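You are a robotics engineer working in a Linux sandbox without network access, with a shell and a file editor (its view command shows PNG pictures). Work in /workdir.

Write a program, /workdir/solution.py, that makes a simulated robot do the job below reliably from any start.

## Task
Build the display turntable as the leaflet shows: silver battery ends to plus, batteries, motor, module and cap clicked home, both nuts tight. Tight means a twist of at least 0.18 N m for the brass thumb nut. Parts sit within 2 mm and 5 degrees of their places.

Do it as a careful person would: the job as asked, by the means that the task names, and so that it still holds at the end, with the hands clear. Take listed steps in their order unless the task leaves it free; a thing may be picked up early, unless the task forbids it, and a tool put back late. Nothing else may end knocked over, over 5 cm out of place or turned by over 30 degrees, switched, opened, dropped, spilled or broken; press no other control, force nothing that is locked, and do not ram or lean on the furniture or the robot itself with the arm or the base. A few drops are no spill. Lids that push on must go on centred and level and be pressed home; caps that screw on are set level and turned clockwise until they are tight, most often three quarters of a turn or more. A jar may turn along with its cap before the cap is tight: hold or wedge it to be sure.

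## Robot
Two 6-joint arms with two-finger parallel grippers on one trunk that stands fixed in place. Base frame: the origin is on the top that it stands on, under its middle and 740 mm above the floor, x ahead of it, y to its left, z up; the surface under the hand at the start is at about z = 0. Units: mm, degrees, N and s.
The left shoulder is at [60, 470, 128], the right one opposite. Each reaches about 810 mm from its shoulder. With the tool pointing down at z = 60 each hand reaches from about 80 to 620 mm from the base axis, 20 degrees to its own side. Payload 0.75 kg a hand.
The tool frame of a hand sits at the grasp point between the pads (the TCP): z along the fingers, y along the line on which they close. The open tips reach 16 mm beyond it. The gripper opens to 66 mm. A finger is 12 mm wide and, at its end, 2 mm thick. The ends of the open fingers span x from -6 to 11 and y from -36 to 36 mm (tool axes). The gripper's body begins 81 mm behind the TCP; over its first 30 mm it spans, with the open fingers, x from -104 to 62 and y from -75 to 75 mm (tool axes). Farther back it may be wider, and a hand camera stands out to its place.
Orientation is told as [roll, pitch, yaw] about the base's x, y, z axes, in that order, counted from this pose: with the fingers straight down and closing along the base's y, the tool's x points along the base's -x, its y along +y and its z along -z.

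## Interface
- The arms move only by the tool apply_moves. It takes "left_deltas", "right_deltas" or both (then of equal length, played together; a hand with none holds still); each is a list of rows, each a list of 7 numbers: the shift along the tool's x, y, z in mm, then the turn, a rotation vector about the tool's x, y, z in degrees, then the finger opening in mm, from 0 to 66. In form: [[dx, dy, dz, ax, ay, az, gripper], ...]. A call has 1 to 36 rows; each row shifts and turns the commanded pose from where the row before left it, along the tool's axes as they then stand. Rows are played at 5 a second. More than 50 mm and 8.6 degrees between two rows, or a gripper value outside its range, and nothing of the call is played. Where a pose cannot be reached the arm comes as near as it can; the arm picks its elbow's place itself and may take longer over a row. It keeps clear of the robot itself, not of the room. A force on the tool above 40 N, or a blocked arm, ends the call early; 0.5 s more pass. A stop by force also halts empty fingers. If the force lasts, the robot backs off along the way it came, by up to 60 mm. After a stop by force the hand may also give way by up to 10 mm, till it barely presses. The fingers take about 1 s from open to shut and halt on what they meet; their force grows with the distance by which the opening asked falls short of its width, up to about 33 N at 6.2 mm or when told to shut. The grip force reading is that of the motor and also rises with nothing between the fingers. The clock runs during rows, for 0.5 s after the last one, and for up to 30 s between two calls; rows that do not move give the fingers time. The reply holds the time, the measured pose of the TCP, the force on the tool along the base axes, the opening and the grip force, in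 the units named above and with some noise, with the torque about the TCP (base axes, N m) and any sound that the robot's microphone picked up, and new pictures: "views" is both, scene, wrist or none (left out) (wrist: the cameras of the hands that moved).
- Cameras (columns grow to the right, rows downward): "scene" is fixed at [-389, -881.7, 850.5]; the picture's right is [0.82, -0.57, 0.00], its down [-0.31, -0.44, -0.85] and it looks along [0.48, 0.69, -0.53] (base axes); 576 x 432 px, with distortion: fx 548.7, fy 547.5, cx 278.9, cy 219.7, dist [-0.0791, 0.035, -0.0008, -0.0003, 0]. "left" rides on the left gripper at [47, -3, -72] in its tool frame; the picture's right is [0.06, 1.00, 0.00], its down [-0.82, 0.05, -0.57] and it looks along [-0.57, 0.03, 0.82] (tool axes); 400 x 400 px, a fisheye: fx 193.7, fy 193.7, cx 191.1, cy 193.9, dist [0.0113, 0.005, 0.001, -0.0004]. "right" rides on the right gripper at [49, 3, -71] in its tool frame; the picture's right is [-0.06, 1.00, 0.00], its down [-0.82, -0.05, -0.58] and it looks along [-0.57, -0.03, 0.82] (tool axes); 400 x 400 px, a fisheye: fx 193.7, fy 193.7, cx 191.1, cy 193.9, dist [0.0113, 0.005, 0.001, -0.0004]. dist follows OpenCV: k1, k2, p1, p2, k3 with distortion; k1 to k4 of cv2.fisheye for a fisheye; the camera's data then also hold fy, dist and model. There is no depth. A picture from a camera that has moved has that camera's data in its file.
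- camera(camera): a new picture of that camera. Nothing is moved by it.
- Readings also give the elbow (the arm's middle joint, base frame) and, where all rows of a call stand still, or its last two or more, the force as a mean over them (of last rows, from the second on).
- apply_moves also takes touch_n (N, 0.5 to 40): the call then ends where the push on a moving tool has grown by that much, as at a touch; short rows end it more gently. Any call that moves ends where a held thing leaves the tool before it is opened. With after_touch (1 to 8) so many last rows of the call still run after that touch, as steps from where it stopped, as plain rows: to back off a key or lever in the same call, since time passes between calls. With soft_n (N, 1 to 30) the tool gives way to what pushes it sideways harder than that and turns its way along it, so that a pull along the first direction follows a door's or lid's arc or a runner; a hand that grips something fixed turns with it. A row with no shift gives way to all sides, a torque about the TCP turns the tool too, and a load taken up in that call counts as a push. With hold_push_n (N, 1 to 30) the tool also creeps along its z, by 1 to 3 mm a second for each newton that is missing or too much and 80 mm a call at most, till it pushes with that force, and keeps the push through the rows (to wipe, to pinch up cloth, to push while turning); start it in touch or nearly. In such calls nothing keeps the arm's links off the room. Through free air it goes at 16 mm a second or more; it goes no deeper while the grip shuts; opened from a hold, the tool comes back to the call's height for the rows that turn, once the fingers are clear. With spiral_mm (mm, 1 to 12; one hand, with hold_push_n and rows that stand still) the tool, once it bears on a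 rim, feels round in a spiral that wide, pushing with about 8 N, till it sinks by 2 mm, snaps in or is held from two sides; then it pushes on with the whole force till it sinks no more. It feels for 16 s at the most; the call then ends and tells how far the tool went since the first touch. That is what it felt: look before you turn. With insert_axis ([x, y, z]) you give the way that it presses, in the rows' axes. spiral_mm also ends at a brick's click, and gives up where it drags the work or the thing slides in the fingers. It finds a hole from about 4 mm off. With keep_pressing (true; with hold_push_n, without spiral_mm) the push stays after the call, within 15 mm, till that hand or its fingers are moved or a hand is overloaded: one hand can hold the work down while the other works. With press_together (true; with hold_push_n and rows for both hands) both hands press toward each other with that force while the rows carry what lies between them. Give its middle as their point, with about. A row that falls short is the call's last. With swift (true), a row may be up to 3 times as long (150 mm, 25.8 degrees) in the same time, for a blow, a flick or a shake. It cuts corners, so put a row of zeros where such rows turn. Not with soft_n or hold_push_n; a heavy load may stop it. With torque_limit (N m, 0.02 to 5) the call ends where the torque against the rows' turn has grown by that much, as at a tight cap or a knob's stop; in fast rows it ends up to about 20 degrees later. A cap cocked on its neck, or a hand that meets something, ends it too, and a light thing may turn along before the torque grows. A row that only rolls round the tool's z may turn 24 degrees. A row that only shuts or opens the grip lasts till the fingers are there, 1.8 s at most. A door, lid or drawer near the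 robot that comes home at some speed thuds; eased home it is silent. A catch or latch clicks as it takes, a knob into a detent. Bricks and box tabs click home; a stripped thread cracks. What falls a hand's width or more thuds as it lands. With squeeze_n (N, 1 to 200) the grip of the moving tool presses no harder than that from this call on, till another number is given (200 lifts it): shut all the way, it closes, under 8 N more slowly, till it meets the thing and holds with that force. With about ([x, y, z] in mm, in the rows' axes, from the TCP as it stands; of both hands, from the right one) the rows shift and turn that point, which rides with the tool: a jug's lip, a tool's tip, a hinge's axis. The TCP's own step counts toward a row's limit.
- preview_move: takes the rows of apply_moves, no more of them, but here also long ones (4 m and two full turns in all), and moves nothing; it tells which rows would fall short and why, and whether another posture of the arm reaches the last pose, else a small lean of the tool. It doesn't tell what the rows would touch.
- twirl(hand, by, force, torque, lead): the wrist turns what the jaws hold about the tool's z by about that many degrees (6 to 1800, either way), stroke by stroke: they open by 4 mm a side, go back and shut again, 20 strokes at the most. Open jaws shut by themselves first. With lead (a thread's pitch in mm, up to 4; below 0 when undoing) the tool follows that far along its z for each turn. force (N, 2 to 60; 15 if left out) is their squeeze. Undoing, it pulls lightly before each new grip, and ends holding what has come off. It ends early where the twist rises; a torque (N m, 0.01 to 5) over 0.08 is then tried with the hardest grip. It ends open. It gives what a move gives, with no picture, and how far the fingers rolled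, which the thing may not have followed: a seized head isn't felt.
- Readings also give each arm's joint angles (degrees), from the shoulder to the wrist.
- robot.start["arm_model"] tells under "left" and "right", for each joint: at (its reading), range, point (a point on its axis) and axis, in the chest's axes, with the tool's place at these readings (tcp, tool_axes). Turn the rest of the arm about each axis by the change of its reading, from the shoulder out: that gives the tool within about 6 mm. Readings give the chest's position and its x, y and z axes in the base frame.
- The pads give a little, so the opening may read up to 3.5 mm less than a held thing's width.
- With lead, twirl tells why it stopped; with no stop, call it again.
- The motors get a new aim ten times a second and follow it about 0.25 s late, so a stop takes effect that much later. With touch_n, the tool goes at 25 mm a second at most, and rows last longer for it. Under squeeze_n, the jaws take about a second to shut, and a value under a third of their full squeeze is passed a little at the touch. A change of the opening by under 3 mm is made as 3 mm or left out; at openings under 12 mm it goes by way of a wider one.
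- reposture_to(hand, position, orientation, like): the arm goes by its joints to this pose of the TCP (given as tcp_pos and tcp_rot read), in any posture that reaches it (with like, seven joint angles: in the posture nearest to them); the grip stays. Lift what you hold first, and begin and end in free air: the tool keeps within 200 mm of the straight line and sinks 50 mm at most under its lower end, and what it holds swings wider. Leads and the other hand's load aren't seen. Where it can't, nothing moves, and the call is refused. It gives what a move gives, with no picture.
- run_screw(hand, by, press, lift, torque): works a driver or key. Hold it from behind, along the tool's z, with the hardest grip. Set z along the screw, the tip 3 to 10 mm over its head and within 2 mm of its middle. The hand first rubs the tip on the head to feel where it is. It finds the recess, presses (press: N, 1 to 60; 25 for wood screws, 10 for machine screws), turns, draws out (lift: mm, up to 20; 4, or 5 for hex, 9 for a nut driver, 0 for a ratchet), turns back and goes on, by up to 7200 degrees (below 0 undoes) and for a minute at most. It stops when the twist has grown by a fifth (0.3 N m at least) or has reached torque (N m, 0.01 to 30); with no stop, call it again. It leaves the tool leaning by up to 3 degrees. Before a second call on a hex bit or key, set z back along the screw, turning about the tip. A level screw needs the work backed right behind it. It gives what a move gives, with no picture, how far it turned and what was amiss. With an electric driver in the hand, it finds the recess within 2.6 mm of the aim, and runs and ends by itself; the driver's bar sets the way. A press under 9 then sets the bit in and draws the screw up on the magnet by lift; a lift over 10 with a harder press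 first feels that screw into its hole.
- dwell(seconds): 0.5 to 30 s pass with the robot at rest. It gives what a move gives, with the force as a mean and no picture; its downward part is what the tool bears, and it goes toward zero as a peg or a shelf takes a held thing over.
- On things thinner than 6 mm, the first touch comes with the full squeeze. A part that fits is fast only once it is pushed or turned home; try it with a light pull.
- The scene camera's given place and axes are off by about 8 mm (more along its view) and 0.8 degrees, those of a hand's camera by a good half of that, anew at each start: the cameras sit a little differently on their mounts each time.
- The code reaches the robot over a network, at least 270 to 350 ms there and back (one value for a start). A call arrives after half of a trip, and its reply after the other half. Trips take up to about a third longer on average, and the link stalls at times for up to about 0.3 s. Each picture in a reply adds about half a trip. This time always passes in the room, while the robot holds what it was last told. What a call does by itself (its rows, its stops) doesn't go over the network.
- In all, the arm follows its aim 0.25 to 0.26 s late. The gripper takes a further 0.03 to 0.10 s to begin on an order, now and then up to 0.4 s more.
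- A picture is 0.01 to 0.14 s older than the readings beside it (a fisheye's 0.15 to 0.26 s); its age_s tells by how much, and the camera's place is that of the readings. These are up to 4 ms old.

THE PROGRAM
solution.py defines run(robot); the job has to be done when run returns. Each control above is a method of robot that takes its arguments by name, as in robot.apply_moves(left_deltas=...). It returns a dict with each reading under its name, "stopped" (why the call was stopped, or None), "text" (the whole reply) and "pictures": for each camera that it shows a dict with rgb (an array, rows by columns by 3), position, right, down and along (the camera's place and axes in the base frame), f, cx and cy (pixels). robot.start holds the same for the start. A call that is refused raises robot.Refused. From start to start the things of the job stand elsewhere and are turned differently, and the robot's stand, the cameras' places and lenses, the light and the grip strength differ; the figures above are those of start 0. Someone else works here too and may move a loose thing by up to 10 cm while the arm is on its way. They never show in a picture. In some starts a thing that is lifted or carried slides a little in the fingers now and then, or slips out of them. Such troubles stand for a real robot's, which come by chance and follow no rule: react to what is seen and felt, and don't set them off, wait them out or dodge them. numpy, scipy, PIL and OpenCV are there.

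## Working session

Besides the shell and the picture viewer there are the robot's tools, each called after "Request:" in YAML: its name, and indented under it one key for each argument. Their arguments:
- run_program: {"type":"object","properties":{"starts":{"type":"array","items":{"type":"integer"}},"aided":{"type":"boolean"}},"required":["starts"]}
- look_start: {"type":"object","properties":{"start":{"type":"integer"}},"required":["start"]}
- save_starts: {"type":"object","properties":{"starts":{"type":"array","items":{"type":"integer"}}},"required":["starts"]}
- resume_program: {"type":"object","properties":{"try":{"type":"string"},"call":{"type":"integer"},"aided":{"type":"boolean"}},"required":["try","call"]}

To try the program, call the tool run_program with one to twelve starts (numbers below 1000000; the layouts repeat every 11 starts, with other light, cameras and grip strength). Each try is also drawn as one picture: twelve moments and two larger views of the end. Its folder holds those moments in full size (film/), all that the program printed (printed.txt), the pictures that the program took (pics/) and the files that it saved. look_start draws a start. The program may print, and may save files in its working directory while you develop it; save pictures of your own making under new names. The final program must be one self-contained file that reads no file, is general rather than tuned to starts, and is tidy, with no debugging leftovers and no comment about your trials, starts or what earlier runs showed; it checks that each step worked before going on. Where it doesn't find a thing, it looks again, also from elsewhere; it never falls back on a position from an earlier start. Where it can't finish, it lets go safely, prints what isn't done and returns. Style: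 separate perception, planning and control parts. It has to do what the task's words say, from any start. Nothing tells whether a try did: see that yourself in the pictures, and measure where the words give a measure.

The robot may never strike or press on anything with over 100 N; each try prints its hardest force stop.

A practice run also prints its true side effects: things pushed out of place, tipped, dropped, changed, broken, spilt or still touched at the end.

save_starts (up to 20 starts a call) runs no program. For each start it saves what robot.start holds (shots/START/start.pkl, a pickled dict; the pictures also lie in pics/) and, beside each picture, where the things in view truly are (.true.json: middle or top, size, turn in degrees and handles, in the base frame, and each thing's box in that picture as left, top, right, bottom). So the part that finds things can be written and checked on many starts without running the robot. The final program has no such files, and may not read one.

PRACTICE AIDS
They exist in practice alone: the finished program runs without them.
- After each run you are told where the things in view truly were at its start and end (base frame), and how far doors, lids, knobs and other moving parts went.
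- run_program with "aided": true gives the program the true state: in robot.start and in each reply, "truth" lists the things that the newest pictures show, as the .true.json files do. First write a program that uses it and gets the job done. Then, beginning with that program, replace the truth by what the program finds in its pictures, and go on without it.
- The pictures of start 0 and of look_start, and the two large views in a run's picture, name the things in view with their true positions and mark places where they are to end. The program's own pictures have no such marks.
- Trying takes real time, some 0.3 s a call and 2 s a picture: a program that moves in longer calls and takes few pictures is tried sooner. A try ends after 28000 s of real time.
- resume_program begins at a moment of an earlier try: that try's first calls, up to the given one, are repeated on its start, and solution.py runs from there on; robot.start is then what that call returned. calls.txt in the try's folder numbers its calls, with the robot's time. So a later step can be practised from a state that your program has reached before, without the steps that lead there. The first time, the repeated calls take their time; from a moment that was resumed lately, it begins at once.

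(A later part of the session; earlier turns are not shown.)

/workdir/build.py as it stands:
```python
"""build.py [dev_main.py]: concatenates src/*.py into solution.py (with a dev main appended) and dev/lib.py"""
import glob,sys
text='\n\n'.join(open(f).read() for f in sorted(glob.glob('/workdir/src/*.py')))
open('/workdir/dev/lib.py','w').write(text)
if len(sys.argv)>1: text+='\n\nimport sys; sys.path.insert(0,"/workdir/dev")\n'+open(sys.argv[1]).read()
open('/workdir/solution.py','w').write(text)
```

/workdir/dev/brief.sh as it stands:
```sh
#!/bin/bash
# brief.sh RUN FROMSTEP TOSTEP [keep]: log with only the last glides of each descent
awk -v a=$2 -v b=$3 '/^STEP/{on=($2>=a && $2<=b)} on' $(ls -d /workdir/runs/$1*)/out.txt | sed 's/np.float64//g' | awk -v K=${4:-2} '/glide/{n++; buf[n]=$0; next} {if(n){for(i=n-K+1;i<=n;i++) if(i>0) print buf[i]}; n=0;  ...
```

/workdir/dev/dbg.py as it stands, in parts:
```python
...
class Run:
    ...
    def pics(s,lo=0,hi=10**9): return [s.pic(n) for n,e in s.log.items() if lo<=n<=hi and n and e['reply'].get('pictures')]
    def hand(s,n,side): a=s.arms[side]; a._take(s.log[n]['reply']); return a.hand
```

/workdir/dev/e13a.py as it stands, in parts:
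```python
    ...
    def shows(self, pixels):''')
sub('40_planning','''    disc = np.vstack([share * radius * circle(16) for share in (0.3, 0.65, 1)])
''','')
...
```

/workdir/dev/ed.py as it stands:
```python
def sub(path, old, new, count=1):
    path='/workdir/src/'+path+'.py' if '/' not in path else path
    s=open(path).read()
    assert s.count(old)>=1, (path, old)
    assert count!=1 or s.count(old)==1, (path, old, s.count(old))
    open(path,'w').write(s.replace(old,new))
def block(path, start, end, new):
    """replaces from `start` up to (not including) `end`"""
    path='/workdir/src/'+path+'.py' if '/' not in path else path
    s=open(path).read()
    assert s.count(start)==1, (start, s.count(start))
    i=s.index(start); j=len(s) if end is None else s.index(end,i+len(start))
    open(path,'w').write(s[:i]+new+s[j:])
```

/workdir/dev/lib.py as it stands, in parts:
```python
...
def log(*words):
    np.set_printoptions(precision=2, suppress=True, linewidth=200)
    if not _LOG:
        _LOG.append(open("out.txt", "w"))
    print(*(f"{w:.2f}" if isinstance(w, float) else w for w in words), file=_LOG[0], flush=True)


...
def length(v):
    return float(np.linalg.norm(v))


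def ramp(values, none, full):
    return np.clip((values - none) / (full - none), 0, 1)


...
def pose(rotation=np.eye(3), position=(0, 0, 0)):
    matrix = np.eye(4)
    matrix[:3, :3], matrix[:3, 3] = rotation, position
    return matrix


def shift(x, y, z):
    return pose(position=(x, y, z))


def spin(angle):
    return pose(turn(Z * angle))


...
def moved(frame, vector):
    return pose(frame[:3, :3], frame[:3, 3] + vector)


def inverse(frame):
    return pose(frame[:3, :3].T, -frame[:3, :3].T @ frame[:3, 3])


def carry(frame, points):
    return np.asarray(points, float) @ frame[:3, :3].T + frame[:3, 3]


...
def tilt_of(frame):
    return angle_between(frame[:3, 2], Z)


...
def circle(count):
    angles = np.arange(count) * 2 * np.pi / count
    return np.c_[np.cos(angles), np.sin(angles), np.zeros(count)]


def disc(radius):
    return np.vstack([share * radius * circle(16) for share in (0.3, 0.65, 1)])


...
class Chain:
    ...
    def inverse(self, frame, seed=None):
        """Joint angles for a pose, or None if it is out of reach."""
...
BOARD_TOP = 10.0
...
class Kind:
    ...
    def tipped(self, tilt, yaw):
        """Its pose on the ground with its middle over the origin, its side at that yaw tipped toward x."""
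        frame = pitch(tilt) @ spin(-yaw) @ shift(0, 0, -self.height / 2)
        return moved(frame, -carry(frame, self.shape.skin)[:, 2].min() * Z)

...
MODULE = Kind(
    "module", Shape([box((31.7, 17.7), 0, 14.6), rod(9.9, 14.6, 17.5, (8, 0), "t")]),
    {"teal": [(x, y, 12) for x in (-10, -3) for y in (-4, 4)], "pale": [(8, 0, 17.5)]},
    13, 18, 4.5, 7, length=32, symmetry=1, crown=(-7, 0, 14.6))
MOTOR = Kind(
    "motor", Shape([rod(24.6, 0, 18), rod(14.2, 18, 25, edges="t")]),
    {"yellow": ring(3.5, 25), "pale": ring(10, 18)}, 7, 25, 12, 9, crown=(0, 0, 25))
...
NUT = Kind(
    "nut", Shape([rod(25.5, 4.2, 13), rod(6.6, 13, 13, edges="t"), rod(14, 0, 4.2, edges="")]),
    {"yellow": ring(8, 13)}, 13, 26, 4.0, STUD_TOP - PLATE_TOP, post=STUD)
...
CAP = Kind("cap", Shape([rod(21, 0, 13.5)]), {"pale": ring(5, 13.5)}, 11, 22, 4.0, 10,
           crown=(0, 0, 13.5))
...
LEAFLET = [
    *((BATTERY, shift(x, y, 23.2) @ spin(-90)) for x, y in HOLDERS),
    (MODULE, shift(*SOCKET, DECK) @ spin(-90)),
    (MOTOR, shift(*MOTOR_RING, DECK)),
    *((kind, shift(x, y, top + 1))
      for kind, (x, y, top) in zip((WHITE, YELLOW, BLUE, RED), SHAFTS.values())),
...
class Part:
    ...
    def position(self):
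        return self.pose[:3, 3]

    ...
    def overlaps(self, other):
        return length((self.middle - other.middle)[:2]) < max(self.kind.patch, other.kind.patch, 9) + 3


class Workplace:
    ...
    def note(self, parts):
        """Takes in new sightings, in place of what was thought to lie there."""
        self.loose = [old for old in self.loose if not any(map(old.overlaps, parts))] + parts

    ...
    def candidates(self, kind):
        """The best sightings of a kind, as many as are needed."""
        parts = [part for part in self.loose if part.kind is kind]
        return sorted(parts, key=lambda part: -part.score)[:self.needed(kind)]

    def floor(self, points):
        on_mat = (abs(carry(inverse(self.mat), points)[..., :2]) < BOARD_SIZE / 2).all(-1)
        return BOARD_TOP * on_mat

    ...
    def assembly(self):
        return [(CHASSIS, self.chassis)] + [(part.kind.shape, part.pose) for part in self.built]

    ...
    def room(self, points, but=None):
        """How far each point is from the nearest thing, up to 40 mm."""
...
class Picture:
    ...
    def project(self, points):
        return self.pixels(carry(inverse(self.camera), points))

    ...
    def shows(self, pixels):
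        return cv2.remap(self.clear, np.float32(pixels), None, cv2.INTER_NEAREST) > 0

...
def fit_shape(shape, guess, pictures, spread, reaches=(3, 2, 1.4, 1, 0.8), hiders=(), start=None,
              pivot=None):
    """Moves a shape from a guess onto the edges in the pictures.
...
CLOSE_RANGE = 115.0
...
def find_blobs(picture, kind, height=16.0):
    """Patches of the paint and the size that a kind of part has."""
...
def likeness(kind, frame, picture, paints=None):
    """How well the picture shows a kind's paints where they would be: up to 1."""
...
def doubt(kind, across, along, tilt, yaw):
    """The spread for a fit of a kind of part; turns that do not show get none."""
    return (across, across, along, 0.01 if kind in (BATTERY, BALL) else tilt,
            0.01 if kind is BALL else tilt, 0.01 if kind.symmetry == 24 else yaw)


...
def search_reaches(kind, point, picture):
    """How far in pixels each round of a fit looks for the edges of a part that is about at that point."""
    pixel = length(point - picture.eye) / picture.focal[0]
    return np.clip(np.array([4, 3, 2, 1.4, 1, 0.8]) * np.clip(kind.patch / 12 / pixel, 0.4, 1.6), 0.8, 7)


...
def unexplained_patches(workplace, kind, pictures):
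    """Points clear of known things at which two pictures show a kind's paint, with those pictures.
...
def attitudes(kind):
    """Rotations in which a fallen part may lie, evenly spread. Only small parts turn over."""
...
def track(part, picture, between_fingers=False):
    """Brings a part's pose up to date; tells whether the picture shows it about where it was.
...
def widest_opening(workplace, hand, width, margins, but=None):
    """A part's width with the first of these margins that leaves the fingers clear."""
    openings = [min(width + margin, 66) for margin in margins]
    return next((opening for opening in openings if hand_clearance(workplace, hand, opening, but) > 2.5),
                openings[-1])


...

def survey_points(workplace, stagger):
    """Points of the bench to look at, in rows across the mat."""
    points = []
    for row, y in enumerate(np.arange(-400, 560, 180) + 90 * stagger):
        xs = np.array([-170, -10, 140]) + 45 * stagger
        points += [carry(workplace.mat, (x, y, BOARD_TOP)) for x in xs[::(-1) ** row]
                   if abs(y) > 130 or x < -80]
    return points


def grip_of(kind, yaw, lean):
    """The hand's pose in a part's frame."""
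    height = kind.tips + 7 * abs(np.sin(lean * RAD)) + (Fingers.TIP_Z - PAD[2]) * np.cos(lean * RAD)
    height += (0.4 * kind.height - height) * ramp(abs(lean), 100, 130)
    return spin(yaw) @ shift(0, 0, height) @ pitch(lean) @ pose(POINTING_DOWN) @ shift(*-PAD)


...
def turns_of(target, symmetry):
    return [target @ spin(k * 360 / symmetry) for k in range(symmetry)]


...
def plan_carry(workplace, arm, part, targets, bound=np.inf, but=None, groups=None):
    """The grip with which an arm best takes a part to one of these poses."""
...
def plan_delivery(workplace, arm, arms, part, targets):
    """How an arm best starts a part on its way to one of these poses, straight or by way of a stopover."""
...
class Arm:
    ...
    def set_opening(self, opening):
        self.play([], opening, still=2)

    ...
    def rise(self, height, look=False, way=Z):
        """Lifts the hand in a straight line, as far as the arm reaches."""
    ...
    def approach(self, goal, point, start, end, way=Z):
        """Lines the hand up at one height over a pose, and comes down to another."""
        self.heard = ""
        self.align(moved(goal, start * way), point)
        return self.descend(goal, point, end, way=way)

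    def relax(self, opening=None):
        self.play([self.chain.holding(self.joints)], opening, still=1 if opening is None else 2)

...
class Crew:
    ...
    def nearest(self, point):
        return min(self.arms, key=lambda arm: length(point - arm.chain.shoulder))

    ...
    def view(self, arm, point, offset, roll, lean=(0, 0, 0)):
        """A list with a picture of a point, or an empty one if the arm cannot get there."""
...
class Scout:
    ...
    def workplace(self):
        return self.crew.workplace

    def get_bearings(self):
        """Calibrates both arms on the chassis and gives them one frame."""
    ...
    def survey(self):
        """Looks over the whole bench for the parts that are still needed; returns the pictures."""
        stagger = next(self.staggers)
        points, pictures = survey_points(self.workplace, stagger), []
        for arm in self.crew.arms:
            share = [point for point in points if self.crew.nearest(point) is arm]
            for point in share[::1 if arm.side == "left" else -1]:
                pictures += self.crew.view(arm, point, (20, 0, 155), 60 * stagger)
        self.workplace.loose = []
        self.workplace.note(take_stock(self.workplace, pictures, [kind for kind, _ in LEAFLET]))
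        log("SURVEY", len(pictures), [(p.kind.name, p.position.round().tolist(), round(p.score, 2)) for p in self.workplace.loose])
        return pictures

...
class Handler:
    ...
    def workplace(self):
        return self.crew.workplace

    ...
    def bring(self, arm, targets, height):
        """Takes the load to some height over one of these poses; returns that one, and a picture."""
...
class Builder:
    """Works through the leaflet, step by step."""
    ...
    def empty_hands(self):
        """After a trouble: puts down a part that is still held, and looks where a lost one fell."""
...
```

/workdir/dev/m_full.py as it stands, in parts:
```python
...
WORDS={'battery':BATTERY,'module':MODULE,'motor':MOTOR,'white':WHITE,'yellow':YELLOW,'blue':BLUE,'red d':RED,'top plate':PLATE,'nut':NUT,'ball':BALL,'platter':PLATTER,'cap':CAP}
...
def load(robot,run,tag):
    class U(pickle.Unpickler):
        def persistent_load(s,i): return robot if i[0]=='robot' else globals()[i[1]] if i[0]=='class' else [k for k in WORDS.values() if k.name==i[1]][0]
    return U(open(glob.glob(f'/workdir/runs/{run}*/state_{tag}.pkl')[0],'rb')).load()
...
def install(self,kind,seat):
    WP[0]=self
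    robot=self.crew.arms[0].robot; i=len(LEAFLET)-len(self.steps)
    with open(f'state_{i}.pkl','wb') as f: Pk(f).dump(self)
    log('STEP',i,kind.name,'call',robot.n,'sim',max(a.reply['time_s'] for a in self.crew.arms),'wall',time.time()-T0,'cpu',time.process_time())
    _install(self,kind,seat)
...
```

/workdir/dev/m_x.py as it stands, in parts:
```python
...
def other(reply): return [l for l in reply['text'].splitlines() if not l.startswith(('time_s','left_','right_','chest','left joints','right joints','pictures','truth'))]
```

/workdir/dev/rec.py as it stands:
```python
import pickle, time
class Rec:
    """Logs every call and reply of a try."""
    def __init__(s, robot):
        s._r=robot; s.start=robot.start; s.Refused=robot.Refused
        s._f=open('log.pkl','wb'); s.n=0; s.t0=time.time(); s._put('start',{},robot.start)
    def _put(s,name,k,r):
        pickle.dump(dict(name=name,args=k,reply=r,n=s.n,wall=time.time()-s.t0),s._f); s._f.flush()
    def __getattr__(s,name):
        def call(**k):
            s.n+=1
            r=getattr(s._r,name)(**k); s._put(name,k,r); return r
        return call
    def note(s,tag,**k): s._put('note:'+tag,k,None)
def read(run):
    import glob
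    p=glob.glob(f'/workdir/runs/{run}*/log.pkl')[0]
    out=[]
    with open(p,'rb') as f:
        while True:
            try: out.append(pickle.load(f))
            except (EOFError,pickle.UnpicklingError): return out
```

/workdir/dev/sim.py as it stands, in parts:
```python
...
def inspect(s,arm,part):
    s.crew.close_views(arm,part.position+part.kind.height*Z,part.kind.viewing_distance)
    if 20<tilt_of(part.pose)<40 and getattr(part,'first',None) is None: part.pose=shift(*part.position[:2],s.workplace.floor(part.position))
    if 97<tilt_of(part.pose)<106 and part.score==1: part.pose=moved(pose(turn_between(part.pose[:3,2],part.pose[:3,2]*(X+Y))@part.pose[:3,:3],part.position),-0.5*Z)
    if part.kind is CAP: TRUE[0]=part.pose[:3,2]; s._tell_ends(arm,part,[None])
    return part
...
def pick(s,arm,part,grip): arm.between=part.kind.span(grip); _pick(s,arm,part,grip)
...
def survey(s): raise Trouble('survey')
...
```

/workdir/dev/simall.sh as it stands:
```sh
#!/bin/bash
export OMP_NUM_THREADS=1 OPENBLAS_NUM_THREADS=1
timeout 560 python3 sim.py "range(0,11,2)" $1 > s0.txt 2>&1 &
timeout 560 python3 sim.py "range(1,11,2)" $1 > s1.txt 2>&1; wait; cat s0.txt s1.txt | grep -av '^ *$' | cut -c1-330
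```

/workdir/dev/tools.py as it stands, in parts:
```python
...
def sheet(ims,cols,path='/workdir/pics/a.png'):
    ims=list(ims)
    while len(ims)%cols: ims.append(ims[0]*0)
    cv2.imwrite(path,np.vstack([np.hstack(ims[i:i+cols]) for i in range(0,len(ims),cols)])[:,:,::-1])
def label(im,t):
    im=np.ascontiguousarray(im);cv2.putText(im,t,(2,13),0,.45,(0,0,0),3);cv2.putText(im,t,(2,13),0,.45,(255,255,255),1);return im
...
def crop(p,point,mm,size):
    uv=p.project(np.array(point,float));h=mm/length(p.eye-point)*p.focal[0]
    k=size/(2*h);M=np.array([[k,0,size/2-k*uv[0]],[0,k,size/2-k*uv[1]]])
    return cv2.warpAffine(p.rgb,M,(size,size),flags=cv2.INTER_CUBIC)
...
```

```bash
cd /workdir; ls shots | head -30 | tr '\n' ' '; python3 - <<'E'
import json,glob,numpy as np
rows=[]
for s in range(11):
    T={}
    for d in glob.glob('shots/*'):
        if int(d.split('/')[1])%11!=s: continue
        for f in glob.glob(d+'/pics/*.true.json')+glob.glob(d+'/*.true.json'):
            j=json.load(open(f)); j=j if isinstance(j,list) else j.get('things') or list(j.values())[0]
            for t in j: T[t['name']]=t
    c=[t for n,t in T.items() if 'chassis' in n]
    if not c: print(s,list(T)); continue
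    c=np.array(c[0]['centre'])
    out=[]
    for n,t in T.items():
        p=np.array(t['centre'])-c
        if any(w in n for w in('battery','module','motor','gear','plate','nut','ball','platter','cap')) and 'chassis' not in n and 'leaflet' not in n:
            out.append(f"{[w for w in('battery','module','motor','gear','platter','plate','nut','ball','cap') if w in n][0][:4]}({p[0]:.0f},{p[1]:.0f}{',T%d'%t['tilt'] if t.get('tilt',0)>3 and 'ball' not in n and 'batt' not in n else ''})")
    print(s,c[:2],' '.join(sorted(out)))
E
```

```text
0 1 10 11 12 13 14 15 16 17 18 19 2 3 4 5 6 7 8 9 0 ['white gear', 'yellow gear', 'blue gear', 'red drive gear', 'clear top plate', 'steel ball', 'black platter', 'green battery', 'brass thumb nut', 'round motor', 'speed module', 'silver centre cap']
1 ['white gear', 'yellow gear', 'blue gear', 'red drive gear', 'clear top plate', 'steel ball', 'black platter', 'green battery', 'brass thumb nut', 'round motor', 'speed module', 'silver centre cap']
2 [363.  10.] ball(-116,127) batt(-108,345) cap(138,-411,T36) gear(-146,-141) gear(-5,-358) gear(-91,-218) gear(80,-342) modu(20,407,T29) moto(-77,219) nut(-158,-219,T47) plat(55,-225) plat(60,275)
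3 ['white gear', 'yellow gear', 'blue gear', 'red drive gear', 'clear top plate', 'steel ball', 'black platter', 'green battery', 'brass thumb nut', 'round motor', 'speed module', 'silver centre cap']
4 ['white gear', 'yellow gear', 'blue gear', 'red drive gear', 'clear top plate', 'steel ball', 'black platter', 'green battery', 'brass thumb nut', 'round motor', 'speed module', 'silver centre cap']
5 ['white gear', 'yellow gear', 'blue gear', 'red drive gear', 'clear top plate', 'steel ball', 'black platter', 'green battery', 'brass thumb nut', 'round motor', 'speed module', 'silver centre cap']
6 ['white gear', 'yellow gear', 'blue gear', 'red drive gear', 'clear top plate', 'steel ball', 'black platter', 'green battery', 'brass thumb nut', 'round motor', 'speed module', 'silver centre cap']
7 ['white gear', 'yellow gear', 'blue gear', 'red drive gear', 'clear top plate', 'steel ball', 'black platter', 'green battery', 'brass thumb nut', 'round motor', 'speed module', 'silver centre cap']
8 ['white gear', 'yellow gear', 'blue gear', 'red drive gear', 'clear top plate', 'steel ball', 'black platter', 'green battery', 'brass thumb nut', 'round motor', 'speed module', 'silver centre cap']
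9 ['white gear', 'yellow gear', 'blue gear', 'red drive gear', 'clear top plate', 'steel ball', 'black platter', 'green battery', 'brass thumb nut', 'round motor', 'speed module', 'silver centre cap']
10 ['white gear', 'yellow gear', 'blue gear', 'red drive gear', 'clear top plate', 'steel ball', 'black platter', 'green battery', 'brass thumb nut', 'round motor', 'speed module', 'silver centre cap']
```

```bash
cd /workdir; python3 - <<'E'
import json,glob,numpy as np
C={0:(313,110),1:(363,110),7:(363,110),8:(363,110),9:(363,110),2:(363,10),5:(363,10),3:(313,-40),6:(313,-40),10:(313,-40),4:(313,60)}
for s in range(11):
    T=[]
    for f in glob.glob(f'shots/{s}/pics/*.true.json')+glob.glob(f'shots/{s}/*.true.json'):
        j=json.load(open(f)); j=j if isinstance(j,list) else j.get('things') or list(j.values())[0]
        for t in j:
            if not any(u['centre']==t['centre'] for u in T): T.append(t)
    out=[]
    for t in T:
        n=t['name']; p=np.array(t['centre'][:2])-C[s]
        w=[w for w in('battery','module','motor','gear','platter','plate','nut','ball','cap') if w in n]
        if w and 'chassis' not in n:
            out.append(f"{w[0][:4]}({p[0]:.0f},{p[1]:.0f}{',T%d'%t['tilt'] if t.get('tilt',0)>3 and 'ball' not in n and 'batt' not in n else ''})")
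    print(s,' '.join(sorted(out)))
E
```

```text
0 ball(-133,-85) ball(-51,119) ball(-64,187) batt(-104,412) batt(-124,175) cap(163,-251,T90) gear(-100,-355) gear(-103,-152) gear(-25,-373) gear(-30,-286) modu(-155,10,T33) moto(-89,230) nut(-130,78) nut(-72,301) plat(155,-368,T8) plat(60,275)
1 ball(-117,130) ball(-125,193) ball(-161,-17) batt(-160,87) batt(-55,139) cap(-44,-264) gear(-135,-247) gear(-138,-173) gear(155,-398,T23) gear(19,-367) modu(-122,-92) moto(-116,300) nut(-106,30) nut(-75,-210) plat(55,-225) plat(60,275)
2 ball(-116,127) ball(-61,305) batt(-108,345) batt(-115,448) cap(138,-411,T36) gear(-146,-141) gear(-5,-358) gear(-91,-218) gear(80,-342) modu(20,407,T29) moto(-77,219) nut(-157,65,T51) nut(-158,-219,T47) plat(55,-225) plat(60,275)
3 ball(-110,152) ball(120,232) ball(88,233) batt(-122,313) batt(-84,391) cap(19,-348) gear(-100,-355) gear(-106,-140) gear(-78,-271) gear(163,-390,T19) modu(-139,112) moto(-91,212) nut(-40,144) nut(-5,188) plat(120,346) plat(55,-225)
4 ball(-150,35) ball(-46,392) ball(-74,234) batt(-149,143) batt(-179,93) cap(138,-257) gear(-145,-215) gear(-87,-288) gear(36,-246) gear(4,-361) modu(-101,407,T29) moto(-125,286) nut(-126,-68) nut(-71,125) plat(138,-390) plat(60,275)
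5 ball(-103,53) ball(-17,151) ball(-49,135) batt(-149,386) batt(-83,274) cap(-98,-410,T35) gear(-12,-151) gear(-120,-83) gear(-155,-156,T23) gear(-26,-281) modu(-84,412) moto(-113,90) nut(-126,253) nut(-149,149) plat(142,-377) plat(97,329)
6 ball(-145,374) ball(-161,7) ball(-35,399) batt(-104,307) batt(-88,374) cap(144,-373) gear(-100,-270) gear(-108,-393) gear(-79,-151) gear(29,-351) modu(-134,214) moto(-128,128) nut(-113,-79) nut(-8,137) plat(55,-225) plat(60,275)
7 ball(-111,175) ball(-123,-80) ball(-143,167) batt(-54,315) batt(-59,442) cap(133,-352) gear(-106,-329) gear(-139,-247) gear(-93,-408,T20) gear(38,-353) modu(-2,139) moto(-144,343) nut(-143,213) nut(-85,-157) plat(130,309) plat(55,-225)
8 ball(-128,316) ball(-157,130) ball(-250,34) batt(-112,457) batt(-38,139) cap(-92,-318) gear(-161,-143,T18) gear(-77,-383) gear(145,-364) gear(19,-376) modu(-135,205) moto(-105,149) nut(-146,76) nut(-78,260) plat(-16,-182) plat(133,330)
9 ball(-159,-23) ball(-28,131) ball(-62,125) batt(-140,182) batt(-38,360) cap(71,-388) gear(-123,-104) gear(-137,-245) gear(-7,-412,T20) gear(-79,-346) modu(-156,328,T30) moto(-130,244) nut(-157,92,T54) nut(-52,-130) plat(55,-225) plat(60,275)
10 ball(-43,142) ball(-81,145) ball(125,265) batt(-102,201) batt(62,246) cap(121,-373) gear(-132,-92) gear(-142,-235) gear(-47,-342) gear(45,-359) modu(-159,238,T25) moto(-4,194) nut(-148,72) nut(-68,-222) plat(47,393) plat(75,-239)
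```

```bash
cd /workdir/dev; python3 - <<'E'
from ed import *
block('35_finding','def find_strays(','def track(','''def stray_poses(workplace, kind, point):
    """Poses of a fallen part whose paint shows at that point: just there, or on the ground under it."""
    for rotation in attitudes(kind):
        shows_whole = len(kind.spots) == 1 and rotation[2, 2] < 0.5
        frame = pose(rotation, point - rotation @ (kind.height / 2 * Z if shows_whole else kind.patch_middle))
        yield frame
        drop = carry(frame, kind.shape.skin)[:, 2].min() - workplace.floor(point)
        if 3 < abs(drop) < 15:
            yield moved(frame, -drop * Z)


def rest_likelihood(workplace, kind, frame):
    """Up to 1; less if a part would be sunk into something, or is small and would topple."""
    skin = carry(frame, kind.shape.skin)
    distance = workplace.distance(skin)
    feet = skin[distance < distance.min() + 2] - skin.mean(0)
    overhang = (feet @ circle(16).T).min(0).max() * (kind.radius < 20)
    return ramp(np.mean(distance < -2.5), 0.3, 0.05) * (1 - 0.15 * ramp(overhang, 0, 3))


def find_strays(workplace, kind, pictures, spot=None):
    """A list with a part that has fallen over or onto something, or an empty one. This search is slow."""
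    patches = [(point, views) for point, views in unexplained_patches(workplace, kind, pictures)
               if spot is None or length((point - spot)[:2]) < CLOSE_RANGE]
    parts, spread = [], doubt(kind, 5, 5, 9, 12)
    for point, views in patches[:3] or ([] if spot is None else [(spot, pictures)]):
        reaches = search_reaches(kind, point, views[0])

        def judged(guess, reaches):
            fit = fit_shape(kind.shape, guess, views, spread, reaches, workplace.assembly())
            looks = np.mean([likeness(kind, fit.pose, view) for view in views]) * ramp(fit.points, 20, 50)
            return Part(kind, fit.pose, fit.score * looks * rest_likelihood(workplace, kind, fit.pose))

        rough = [judged(guess, reaches[:3:2]) for guess in stray_poses(workplace, kind, point)]
        parts += [judged(part.pose, reaches) for part in sorted(rough, key=lambda part: -part.score)[:12]]
    log("  strays", [(p.position.round().tolist(), round(tilt_of(p.pose)), round(p.score, 2)) for p in sorted(parts, key=lambda part: -part.score)[:3]])
    rivals = [other for other in workplace.loose if other in workplace.candidates(other.kind)]
    parts = [part for part in parts if part.score > max(
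        (other.score + 0.06 for other in rivals if other.overlaps(part) and other.score > 0.34), default=0.4)]
    return sorted(parts, key=lambda part: part.score)[-1:]


''')
E
cd ..; python3 build.py dev/m_full.py; dev/brief.sh 039_start46 3 3 1 260 | grep "SURVEY\|strays\|inspect\|TROUBLE\|LOST" | head -14; grep -c . runs/039_start46/calls.txt
```

```text
  inspect left [('motor', [281.1, 226.6, 8.4], 0, (0.62)), ('ball', [297.2, 312.9, 10.7], 0, (0.61)), ('ball', [240.6, 134.5, 11.2], 0, (0.57))]
TROUBLE the left arm stopped: stopped in row 16 (left hand): the held thing left the tool; the commanded pose is now the measured one
LOST motor [322.76  14.43 149.74] [-34.54   6.68   0.26]
  strays [([324.0, 9.0, 26.0], 115, (0.17)), ([320.0, -2.0, 25.0], 130, (0.16)), ([329.0, 3.0, 20.0], 98, (0.15))]
SURVEY 11 [('platter', [411.0, -219.0, 10.0], (0.79)), ('red gear', [350.0, -351.0, 10.0], (0.71)), ('blue gear', [435.0, -335.0, 10.0], (0.72)), ('top plate', [418.0, 282.0, 10.0], (0.74)), ('white gear', [265.0, -209.0, 9.0], (0.71)), ('yellow gear', [210.0,
  strays [([189.0, -213.0, 23.0], 152, (0.25)), ([194.0, -195.0, 9.0], 87, (0.18)), ([195.0, -197.0, 14.0], 122, (0.16))]
SURVEY 14 [('platter', [408.0, -219.0, 13.0], (0.78)), ('red gear', [350.0, -351.0, 10.0], (0.75)), ('blue gear', [435.0, -335.0, 10.0], (0.72)), ('top plate', [419.0, 283.0, 11.0], (0.75)), ('white gear', [265.0, -210.0, 9.0], (0.78)), ('yellow gear', [210.0,
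  strays [([196.0, 75.0, 20.0], 150, (0.49)), ([196.0, 76.0, 22.0], 145, (0.49)), ([194.0, 82.0, 20.0], 121, (0.36))]
  inspect left [('nut', [204.9, 71.6, 5.7], 50, (0.63)), ('ball', [241.7, 133.8, 11.3], 0, (0.47))]
  strays [([200.0, 80.0, 8.0], 114, (0.08)), ([205.0, 65.0, 15.0], 144, (0.07)), ([199.0, 79.0, 5.0], 101, (0.06))]
TROUBLE the motor is not where it was seen
SURVEY 16 [('platter', [411.0, -218.0, 10.0], (0.8)), ('red gear', [350.0, -350.0, 10.0], (0.68)), ('blue gear', [435.0, -336.0, 10.0], (0.74)), ('top plate', [419.0, 282.0, 10.0], (0.75)), ('white gear', [265.0, -209.0, 10.0], (0.73)), ('yellow gear', [210.0,
  strays [([209.0, 90.0, 8.0], 91, (0.26)), ([197.0, 88.0, 22.0], 163, (0.23)), ([197.0, 87.0, 22.0], 164, (0.23))]
SURVEY 16 [('platter', [410.0, -218.0, 10.0], (0.8)), ('red gear', [350.0, -350.0, 11.0], (0.76)), ('blue gear', [436.0, -336.0, 11.0], (0.74)), ('top plate', [419.0, 282.0, 10.0], (0.74)), ('white gear', [264.0, -210.0, 9.0], (0.75)), ('yellow gear', [210.0, 
612
```

```bash
cd /workdir/dev; cat > t_m46.py <<'E'
from dbg import *
R=Run('039_start46',262,420); w=R.w(3)
ps=R.pics(); out=[]
for p in ps:
    t=[t for t in p.truth if 'motor' in t['name']]
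    if t and len(out)<12:
        c=np.array(t[0]['centre'])-(4,-3,1); uv=p.project(c)
        print(p.n,p.side,p.hand[:3,3].round(),t[0]['centre'],t[0]['tilt'],uv.round(),p.shows(uv[None,None])[0,0],round(length(p.eye-c)),[(b.point.round().tolist(),round(b.strength,2)) for b in find_blobs(p,MOTOR) if length((b.point-c)[:2])<40])
        out.append(label(crop(p,c,60,250),str(p.n)))
sheet(out,4)
E
python3 t_m46.py | cut -c1-200
```

```text
262 left [323.  14. 150.] [56.0, 36.0, 13.0] 90 [ 93. -83.] False 304 []
264 left [329.  15. 141.] [46.0, 37.0, 13.0] 90 [144. 272.] True 386 []
265 left [320.  25. 131.] [46.0, 37.0, 13.0] 90 [-0. 18.] False 314 []
266 left [319.   9. 141.] [46.0, 37.0, 13.0] 90 [386.  41.] False 325 []
267 left [255.  56. 163.] [46.0, 37.0, 13.0] 90 [166. -59.] False 275 []
268 left [538. 256. 170.] [46.0, 37.0, 13.0] 90 [ 302. -174.] False 538 []
269 left [415. 247. 163.] [46.0, 37.0, 13.0] 90 [ 191. -150.] False 439 []
270 left [257. 239. 166.] [46.0, 37.0, 13.0] 90 [ 62. -52.] False 337 []
272 left [253. 430. 168.] [46.0, 37.0, 13.0] 90 [ 104. -138.] False 456 []
273 left [406. 431. 167.] [46.0, 37.0, 13.0] 90 [ 235. -170.] False 536 []
274 left [556. 429. 169.] [46.0, 37.0, 13.0] 90 [ 321. -160.] False 641 []
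277 right [ 221. -109.  167.] [46.0, 37.0, 13.0] 90 [240. 242.] True 347 [([48.0, 24.0, 16.0], 0.66)]
```

View /workdir/pics/a.png

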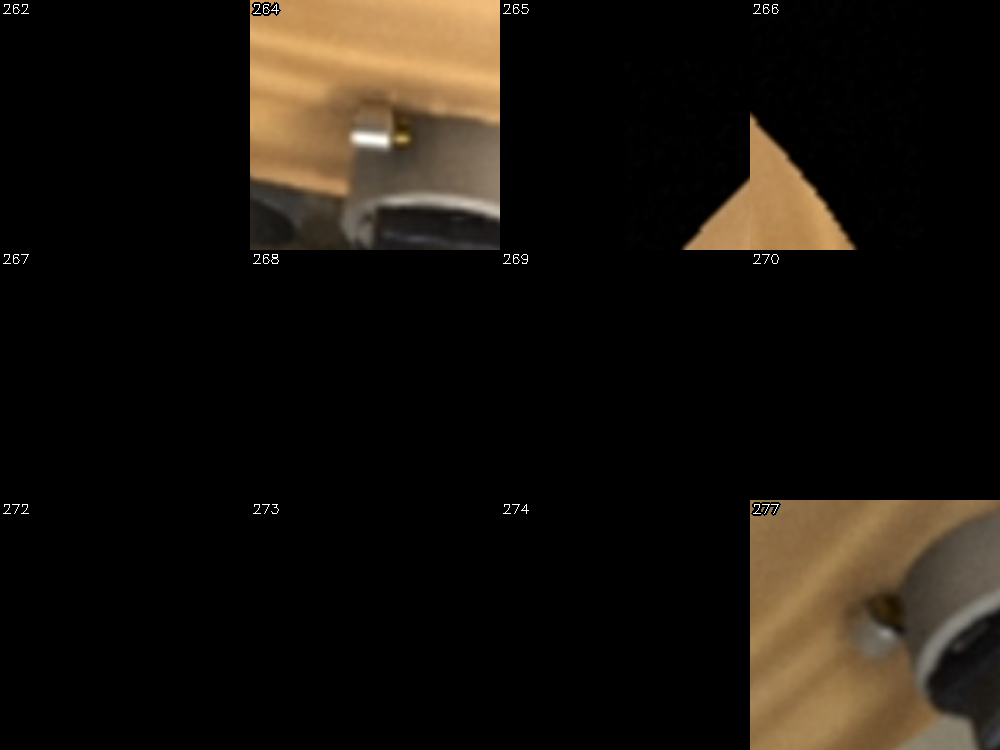

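```bash
cd /workdir/dev; cat > t_m46b.py <<'E'
from dbg import *
R=Run('039_start46',262,263); w=R.w(3); arms=list(R.arms.values())
for a in arms: a.meets_own_body=lambda f:False
w.loose=[p for p in w.loose if p.kind is not MOTOR]
T=turns_of(w.chassis@LEAFLET[3][1],24)
rng=np.random.default_rng(0)
for pos in ((44,38),(60,0),(80,40),(120,100),(110,340),(180,470),(100,-150),(30,-200),(-50,200),(196,200)):
    res=[]
    for hd in (0,60,120,180,240,300):
        part=Part(MOTOR,shift(*pos,w.floor(np.array([*pos,0.])))@spin(hd)@MOTOR.tipped(90,0))
        res.append(min(plan_delivery(w,a,arms,part,T).cost for a in arms))
    print(pos,np.round(res))
E
time python3 t_m46b.py | cut -c1-200
```

```text
(44, 38) [inf 14. inf inf inf inf]
(60, 0) [14. inf inf inf inf inf]
(80, 40) [ 9. 10. inf 22. 24. inf]
(120, 100) [ 9.  9.  9. 16. 16.  9.]
(110, 340) [10. 19. 17. 20.  9.  9.]
(180, 470) [ 9. inf inf 20. inf 16.]
(100, -150) [ 9.  9. 16.  9.  9.  9.]
(30, -200) [ 9. 10. 14.  9.  9.  9.]
(-50, 200) [ 9.  9.  9.  9.  9. 13.]
(196, 200) [17. 10.  9.  9. 10. 11.]
real	3m40.049s
user	3m37.744s
sys	0m0.069s
```

```bash
cd /workdir/dev; cat ../build.py; python3 - <<'E'
from ed import *
block('40_planning','def survey_points(','def grip_of(','''def survey_points(workplace, stagger):
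    """Points of the bench to look at, in rows across the mat, each with the roll of the hand.

    A staggered survey also looks back at the robot's feet, where things may have rolled.
    """
    points = []
    for row, y in enumerate(np.arange(-400, 560, 180) + 90 * stagger):
        xs = np.array([-170, -10, 140]) + 45 * stagger
        points += [(carry(workplace.mat, (x, y, BOARD_TOP)), 60 * stagger) for x in xs[::(-1) ** row]
                   if abs(y) > 130 or x < -80]
    for y in (60, 180, 300) if stagger else ():
        points = [(np.array([170.0, -y, 0]), 110), *points, (np.array([170.0, y, 0]), -110)]
    return points


''')
sub('60_crew','''            share = [point for point in points if self.crew.nearest(point) is arm]
            for point in share[::1 if arm.side == "left" else -1]:
                pictures += self.crew.view(arm, point, (20, 0, 155), 60 * stagger)
''','''            for point, roll in points[::1 if arm.side == "left" else -1]:
                if self.crew.nearest(point) is arm:
                    pictures += self.crew.view(arm, point, (20, 0, 155), roll)
''')
E
grep -n "survey_points" *.py | head; cat sim.py | cut -c1-220 | head -90
```

```text
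"""build.py [dev_main.py]: concatenates src/*.py into solution.py (with a dev main appended) and dev/lib.py"""
import glob,sys
text='\n\n'.join(open(f).read() for f in sorted(glob.glob('/workdir/src/*.py')))
open('/workdir/dev/lib.py','w').write(text)
if len(sys.argv)>1: text+='\n\nimport sys; sys.path.insert(0,"/workdir/dev")\n'+open(sys.argv[1]).read()
open('/workdir/solution.py','w').write(text)
e109.py:101:        points, pictures = survey_points(self.workplace, stagger), []
lib.py:1514:def survey_points(workplace, stagger):
lib.py:2121:        points, pictures = survey_points(self.workplace, stagger), []
"""kinematic dry run of the Builder: python3 sim.py LAYOUTS [seed] ; seed>0 displaces parts at random"""
import sys,pickle,time,lib
from lib import *
np.set_printoptions(precision=0,suppress=True,linewidth=200)
KINDS={k.name:k for k,_ in LEAFLET}
OUT=[]; V='-v' in sys.argv
def log(*a):
    if a[0]=='PLAN':
        if V or a[3]>4: OUT.append(f"{a[1]}:{a[2][0]}{a[3]:.0f}"+(f"/{a[4][0]:.0f}" if a[4] else '')+(f"w{a[4][1]:.0f}" if a[4] and a[4][1]!=KINDS[a[1]].width else '')+(f"->{a[5][0][:2]}" if a[5] else ''))
    elif a[0] in('TROUBLE','  tight travel','  no view'): OUT.append('\n  !'+' '.join(f'{x:.0f}' if isinstance(x,float) else str(x) for x in a)+'\n  ')
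lib.log=log; lib.print=lambda *a:None
class Fake:
    def __init__(s,start): s.start=start
    class Refused(Exception): pass
class Pic:
    def __init__(s,arm): s.hand=arm.hand
B=[None]; WORST=[0,'']; ROWS=[0]
def settle(arm,aim):
    arm.aim=aim; arm.joints=aim-arm.chain.dead_band(aim)[0]; arm.width=max(arm.opening,arm.span if arm.load else getattr(arm,'between',0) if arm.opening==0 else 0)
def _send(s,steps,aim,look=False,**o): ROWS[0]+=len(steps)+4; settle(s,aim)
Arm._send=_send; Arm.picture=lambda s:Pic(s)
def reposture(s,j): settle(s,np.array(j)); s.knows_aim=True
Arm.reposture=reposture
def body(s,f):
    W=carry(f,[(-6,89,-74),(-6,-89,-74),(-19,0,-70),(43,0,-119)])-s.chain.shoulder*(X+Y)
    return np.linalg.norm(np.maximum(np.c_[np.hypot(W[:,0],W[:,1])-110,W[:,2]-103],0),axis=1).min()<5
Arm.meets_own_body=body
def put(s,frame):
    q=s.solve(frame,s.joints)
    if q is None: raise Stopped('out of reach')
    settle(s,s.chain.holding(q))
def descend(s,goal,point,height,**o): height=max(height,0); put(s,moved(goal,height*Z)); ROWS[0]+=40; return height
Arm.descend=descend; Arm.align=lambda s,goal,point: put(s,goal)
def push(s,goal,point,limit,lowest=0): s.heard='snap'; return 0
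Arm.push=push
_follow=Arm.follow
def follow(s,way,opening=None,look=False):
    for q in way:
        if body(s,s.calibration.hand(q)): OUT.append(f'\n  !body {s.calibration.hand(q)[:3,3]}\n  '); break
    return _follow(s,way,opening,look)
Arm.follow=follow
lib.track=lambda part,pic,**k: True; lib.find_grasp=lambda k,e,p:e; lib.find_slide=lambda *a:None; lib.refit_chassis=lambda w,*a:Fit(w.chassis,1,None,300)
lib.find_in_seat=lambda w,k,seat,p,play: np.zeros(6); lib.find_post=lambda *a: np.zeros(3); lib.square_turn=lambda s,g,p: spin(RNG.uniform(0,90)); lib.shows_hole=lambda part,p: part.pose[:3,2]@TRUE[0]>0
TRUE=[None]
def inspect(s,arm,part):
    s.crew.close_views(arm,part.position+part.kind.height*Z,part.kind.viewing_distance)
    if 20<tilt_of(part.pose)<40 and getattr(part,'first',None) is None: part.pose=shift(*part.position[:2],s.workplace.floor(part.position))
    if 97<tilt_of(part.pose)<106 and part.score==1: part.pose=moved(pose(turn_between(part.pose[:3,2],part.pose[:3,2]*(X+Y))@part.pose[:3,:3],part.position),-0.5*Z)
    if part.kind is CAP: TRUE[0]=part.pose[:3,2]; s._tell_ends(arm,part,[None])
    return part
Scout.inspect=inspect
_pick=Handler.pick
def pick(s,arm,part,grip): arm.between=part.kind.span(grip); _pick(s,arm,part,grip)
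Handler.pick=pick
def drive(s):
    s.scout.seat_error(s.arm,NUT,s.seat); s.come_down(6,150); s.arm.roll(300); s.arm.rise(20); s.come_down(.3,30); s.arm.rise(20); return True
NutDriver.drive=drive
def survey(s): raise Trouble('survey')
def go(n,seed):
    global RNG; RNG=np.random.default_rng(seed*100+n)
    C,parts=pickle.load(open('/workdir/dev/layouts.pkl','rb'))[n]
    b=Builder(Fake(pickle.load(open(f'/workdir/shots/{n}/start.pkl','rb')))); w=b.crew.workplace=Workplace(C)
    w.loose=[Part(KINDS[k],f) for k,f in parts]
    for p in w.loose: p.first=1
    if seed:
        for i in RNG.permutation(16)[:8]:
            p=w.loose[i]
            for _ in range(30):
                c=p.position+RNG.uniform(40,100)*circle(360)[RNG.integers(360)]; fl=w.floor(c+p.kind.radius*circle(16)); c[2]=fl[0]
                f=shift(*c)@spin(RNG.uniform(0,360)); sk=carry(f,p.kind.shape.skin)
                if np.ptp(fl)==0 and all(w.could_lie_at(x) for x in sk[::3]) and w.room(np.vstack([sk,c+7*Z]),p).min()>10 and min(length((c-a.chain.shoulder)[:2]) for a in b.crew.arms)<560: p.pose=f; break
    if '-t' in sys.argv:
        for p in w.loose:
            if p.kind in (MODULE,NUT,CAP,MOTOR) and tilt_of(p.pose)<5:
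                p.pose=shift(*p.position[:2],w.floor(p.position))@spin(RNG.uniform(0,360))@p.kind.tipped(RNG.choice([90,180] if p.kind is not MOTOR else [90]),RNG.choice([0,90]) if p.kind is MODULE else 0)
    for a in b.crew.arms: a.reposture(a.solve(rest_pose(a)))
    OUT.clear(); ROWS[0]=0; t=time.time(); fails=[]
    Scout.survey=survey
    for kind,seat in LEAFLET:
        try: b.install(kind,seat)
        except Trouble as e:
            OUT.append(f'\n  FAIL {kind.name} {[p.position for p in w.candidates(kind)]} {e}\n  '); c=w.candidates(kind)
            if c: w.forget(c[0])
            w.built.append(Part(kind,C@seat))
            for a in b.crew.arms: a.load=None
    b.withdraw()
    o=[]; 
    for x in OUT:
        if x not in o: o.append(x)
    print(n,seed,f'{time.time()-t:.0f}s rows {ROWS[0]}',' '.join(o).replace('\n   \n','\n'),flush=True)
```

```bash
cd /workdir/dev; sed -i 's/Arm.align=lambda s,goal,point: /Arm.align=lambda s,goal,point,**k: /' sim.py; cat > x_edge.py <<'E'

CAP_S=6000; CAP_T=30
def spoil(self,rng,kind,offsets):
    w=self.workplace
    for attempt in range(3):
        try:
            parts=[p for p in w.candidates(kind) if not getattr(p,'spoilt',0)]
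            if not parts: return
            part=parts[0]; arm=self.crew.nearest(part.position); part=self.scout.inspect(arm,part)
            if tilt_of(part.pose)>10: part.spoilt=1; return
            for _ in range(60):
                d=rng.uniform(*offsets); s=1 if arm.side=='left' else -1
                at=(-150-d,s*rng.uniform(20,330)) if rng.random()<.6 else (rng.uniform(-100,130),s*(400+d))
                spot=w.mat@shift(*at,BOARD_TOP)@spin(rng.uniform(0,360))
                if w.room(spot[:3,3]+disc(25)+8*Z,part).min()<22: continue
                T=turns_of(spot,24 if kind.is_round else 2); way=plan_carry(w,arm,part,T,4)
                if way.grip is not None: break
            else: return
            self.handler.pick(arm,part,way.grip); target,_=self.handler.bring(arm,T,26)
            arm.approach(target@inverse(arm.held),arm.held[:3,3],18,rng.uniform(1,4)); arm.load=None; arm.relax(); arm.set_opening(widest_opening(w,arm.hand,kind.width,(38,30,20))); arm.set_opening(arm.opening); arm.rise(45,look=True)
            p=Part(kind,target); p.spoilt=1; w.note([p])
            log('DROP',kind.name,np.array(at),d,[(t['centre'],t['tilt']) for t in arm.reply['truth'] if any(x in t['name'] and v is kind for x,v in WORDS.items()) and length(np.subtract(t['centre'],target[:3,3]))<100])
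            return
        except Trouble as e: log('spoil',e); self.empty_hands()
def build(self):
    rng=np.random.default_rng(int(abs(self.crew.arms[0].joints).sum()*1000))
    self.scout.get_bearings(); self.scout.survey()
    for kind,o in ((MOTOR,(0,10)),(NUT,(0,6)),(MODULE,(0,7)),(CAP,(0,7))): spoil(self,rng,kind,o)
    self.scout.staggers=itertools.cycle((0.0,1.0,-1.0,0.5)); self.scout.survey()
    while self.steps:
        try: self.install(*self.steps[0])
        except Trouble as e:
            log('FAILED',e); print('FAILED',self.steps[0][0].name); k,seat=self.steps[0]
            if k not in(MODULE,MOTOR,NUT,CAP): raise
            self.workplace.built.append(Part(k,self.workplace.chassis@seat)); TR[0]=0
        self.steps.pop(0)
Builder.build=build
_persist=Builder.persist
Builder.persist=lambda s,a,n:_persist(s,a,min(n,7))
E
cat m_full.py x_edge.py > m_edge.py; cd ..; python3 build.py dev/m_edge.py; cd dev; time ./simall.sh 0 2>&1 | cut -c1-200 | head -30
```

```text
0 0 35s rows 6707 battery:l19/27w50->[115. 180.] module:l5/7 blue gear:r4/14 red gear:r5/0->[199. -45.] platter:r6/21 cap:r16/97->[189.  -8.] cap:r9/61->[196. -45.]
2 0 21s rows 5564 nut:r7/21 nut:l11/36
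4 0 22s rows 5434 battery:l6/13 module:l7/17
6 0 26s rows 5502 battery:l8/18 ball:l7/21
8 0 32s rows 6413 battery:l8/14 blue gear:r5/0->[175. -30.] red gear:r5/0->[175. -30.] ball:l9/21 
  !  tight travel 79 [348. -72.  75.] [362. 111. 161.] 278 17 23
   cap:r5/0->[187.   0.]
10 0 17s rows 5436 ball:l4/14 ball:l5/14
1 0 32s rows 6966 battery:l10/0w50->[163.  30.] battery:l8/0->[163.  30.] blue gear:l5/14 red gear:r5/0->[175.  15.] platter:r6/0->[127. -75.] cap:r5/0->[187.   0.]
3 0 28s rows 6141 battery:l9/7->[127. 135.] battery:l5/13 nut:l5/0->[187.   0.] ball:l5/14
5 0 24s rows 5764 battery:l7/18 nut:l6/0->[187.   0.]
7 0 24s rows 6614 blue gear:r5/0->[175.  15.] red gear:r5/0->[175.  15.] platter:r6/0->[127. -75.] cap:r5/0->[187.   0.]
9 0 33s rows 6609 module:l16/31->[139. 105.] blue gear:l5/14 red gear:r6/7->[175. -30.] nut:l8/20 platter:r6/0->[127. -75.] cap:r5/0->[187.   0.]
real	2m33.154s
user	4m49.220s
sys	0m0.410s
```

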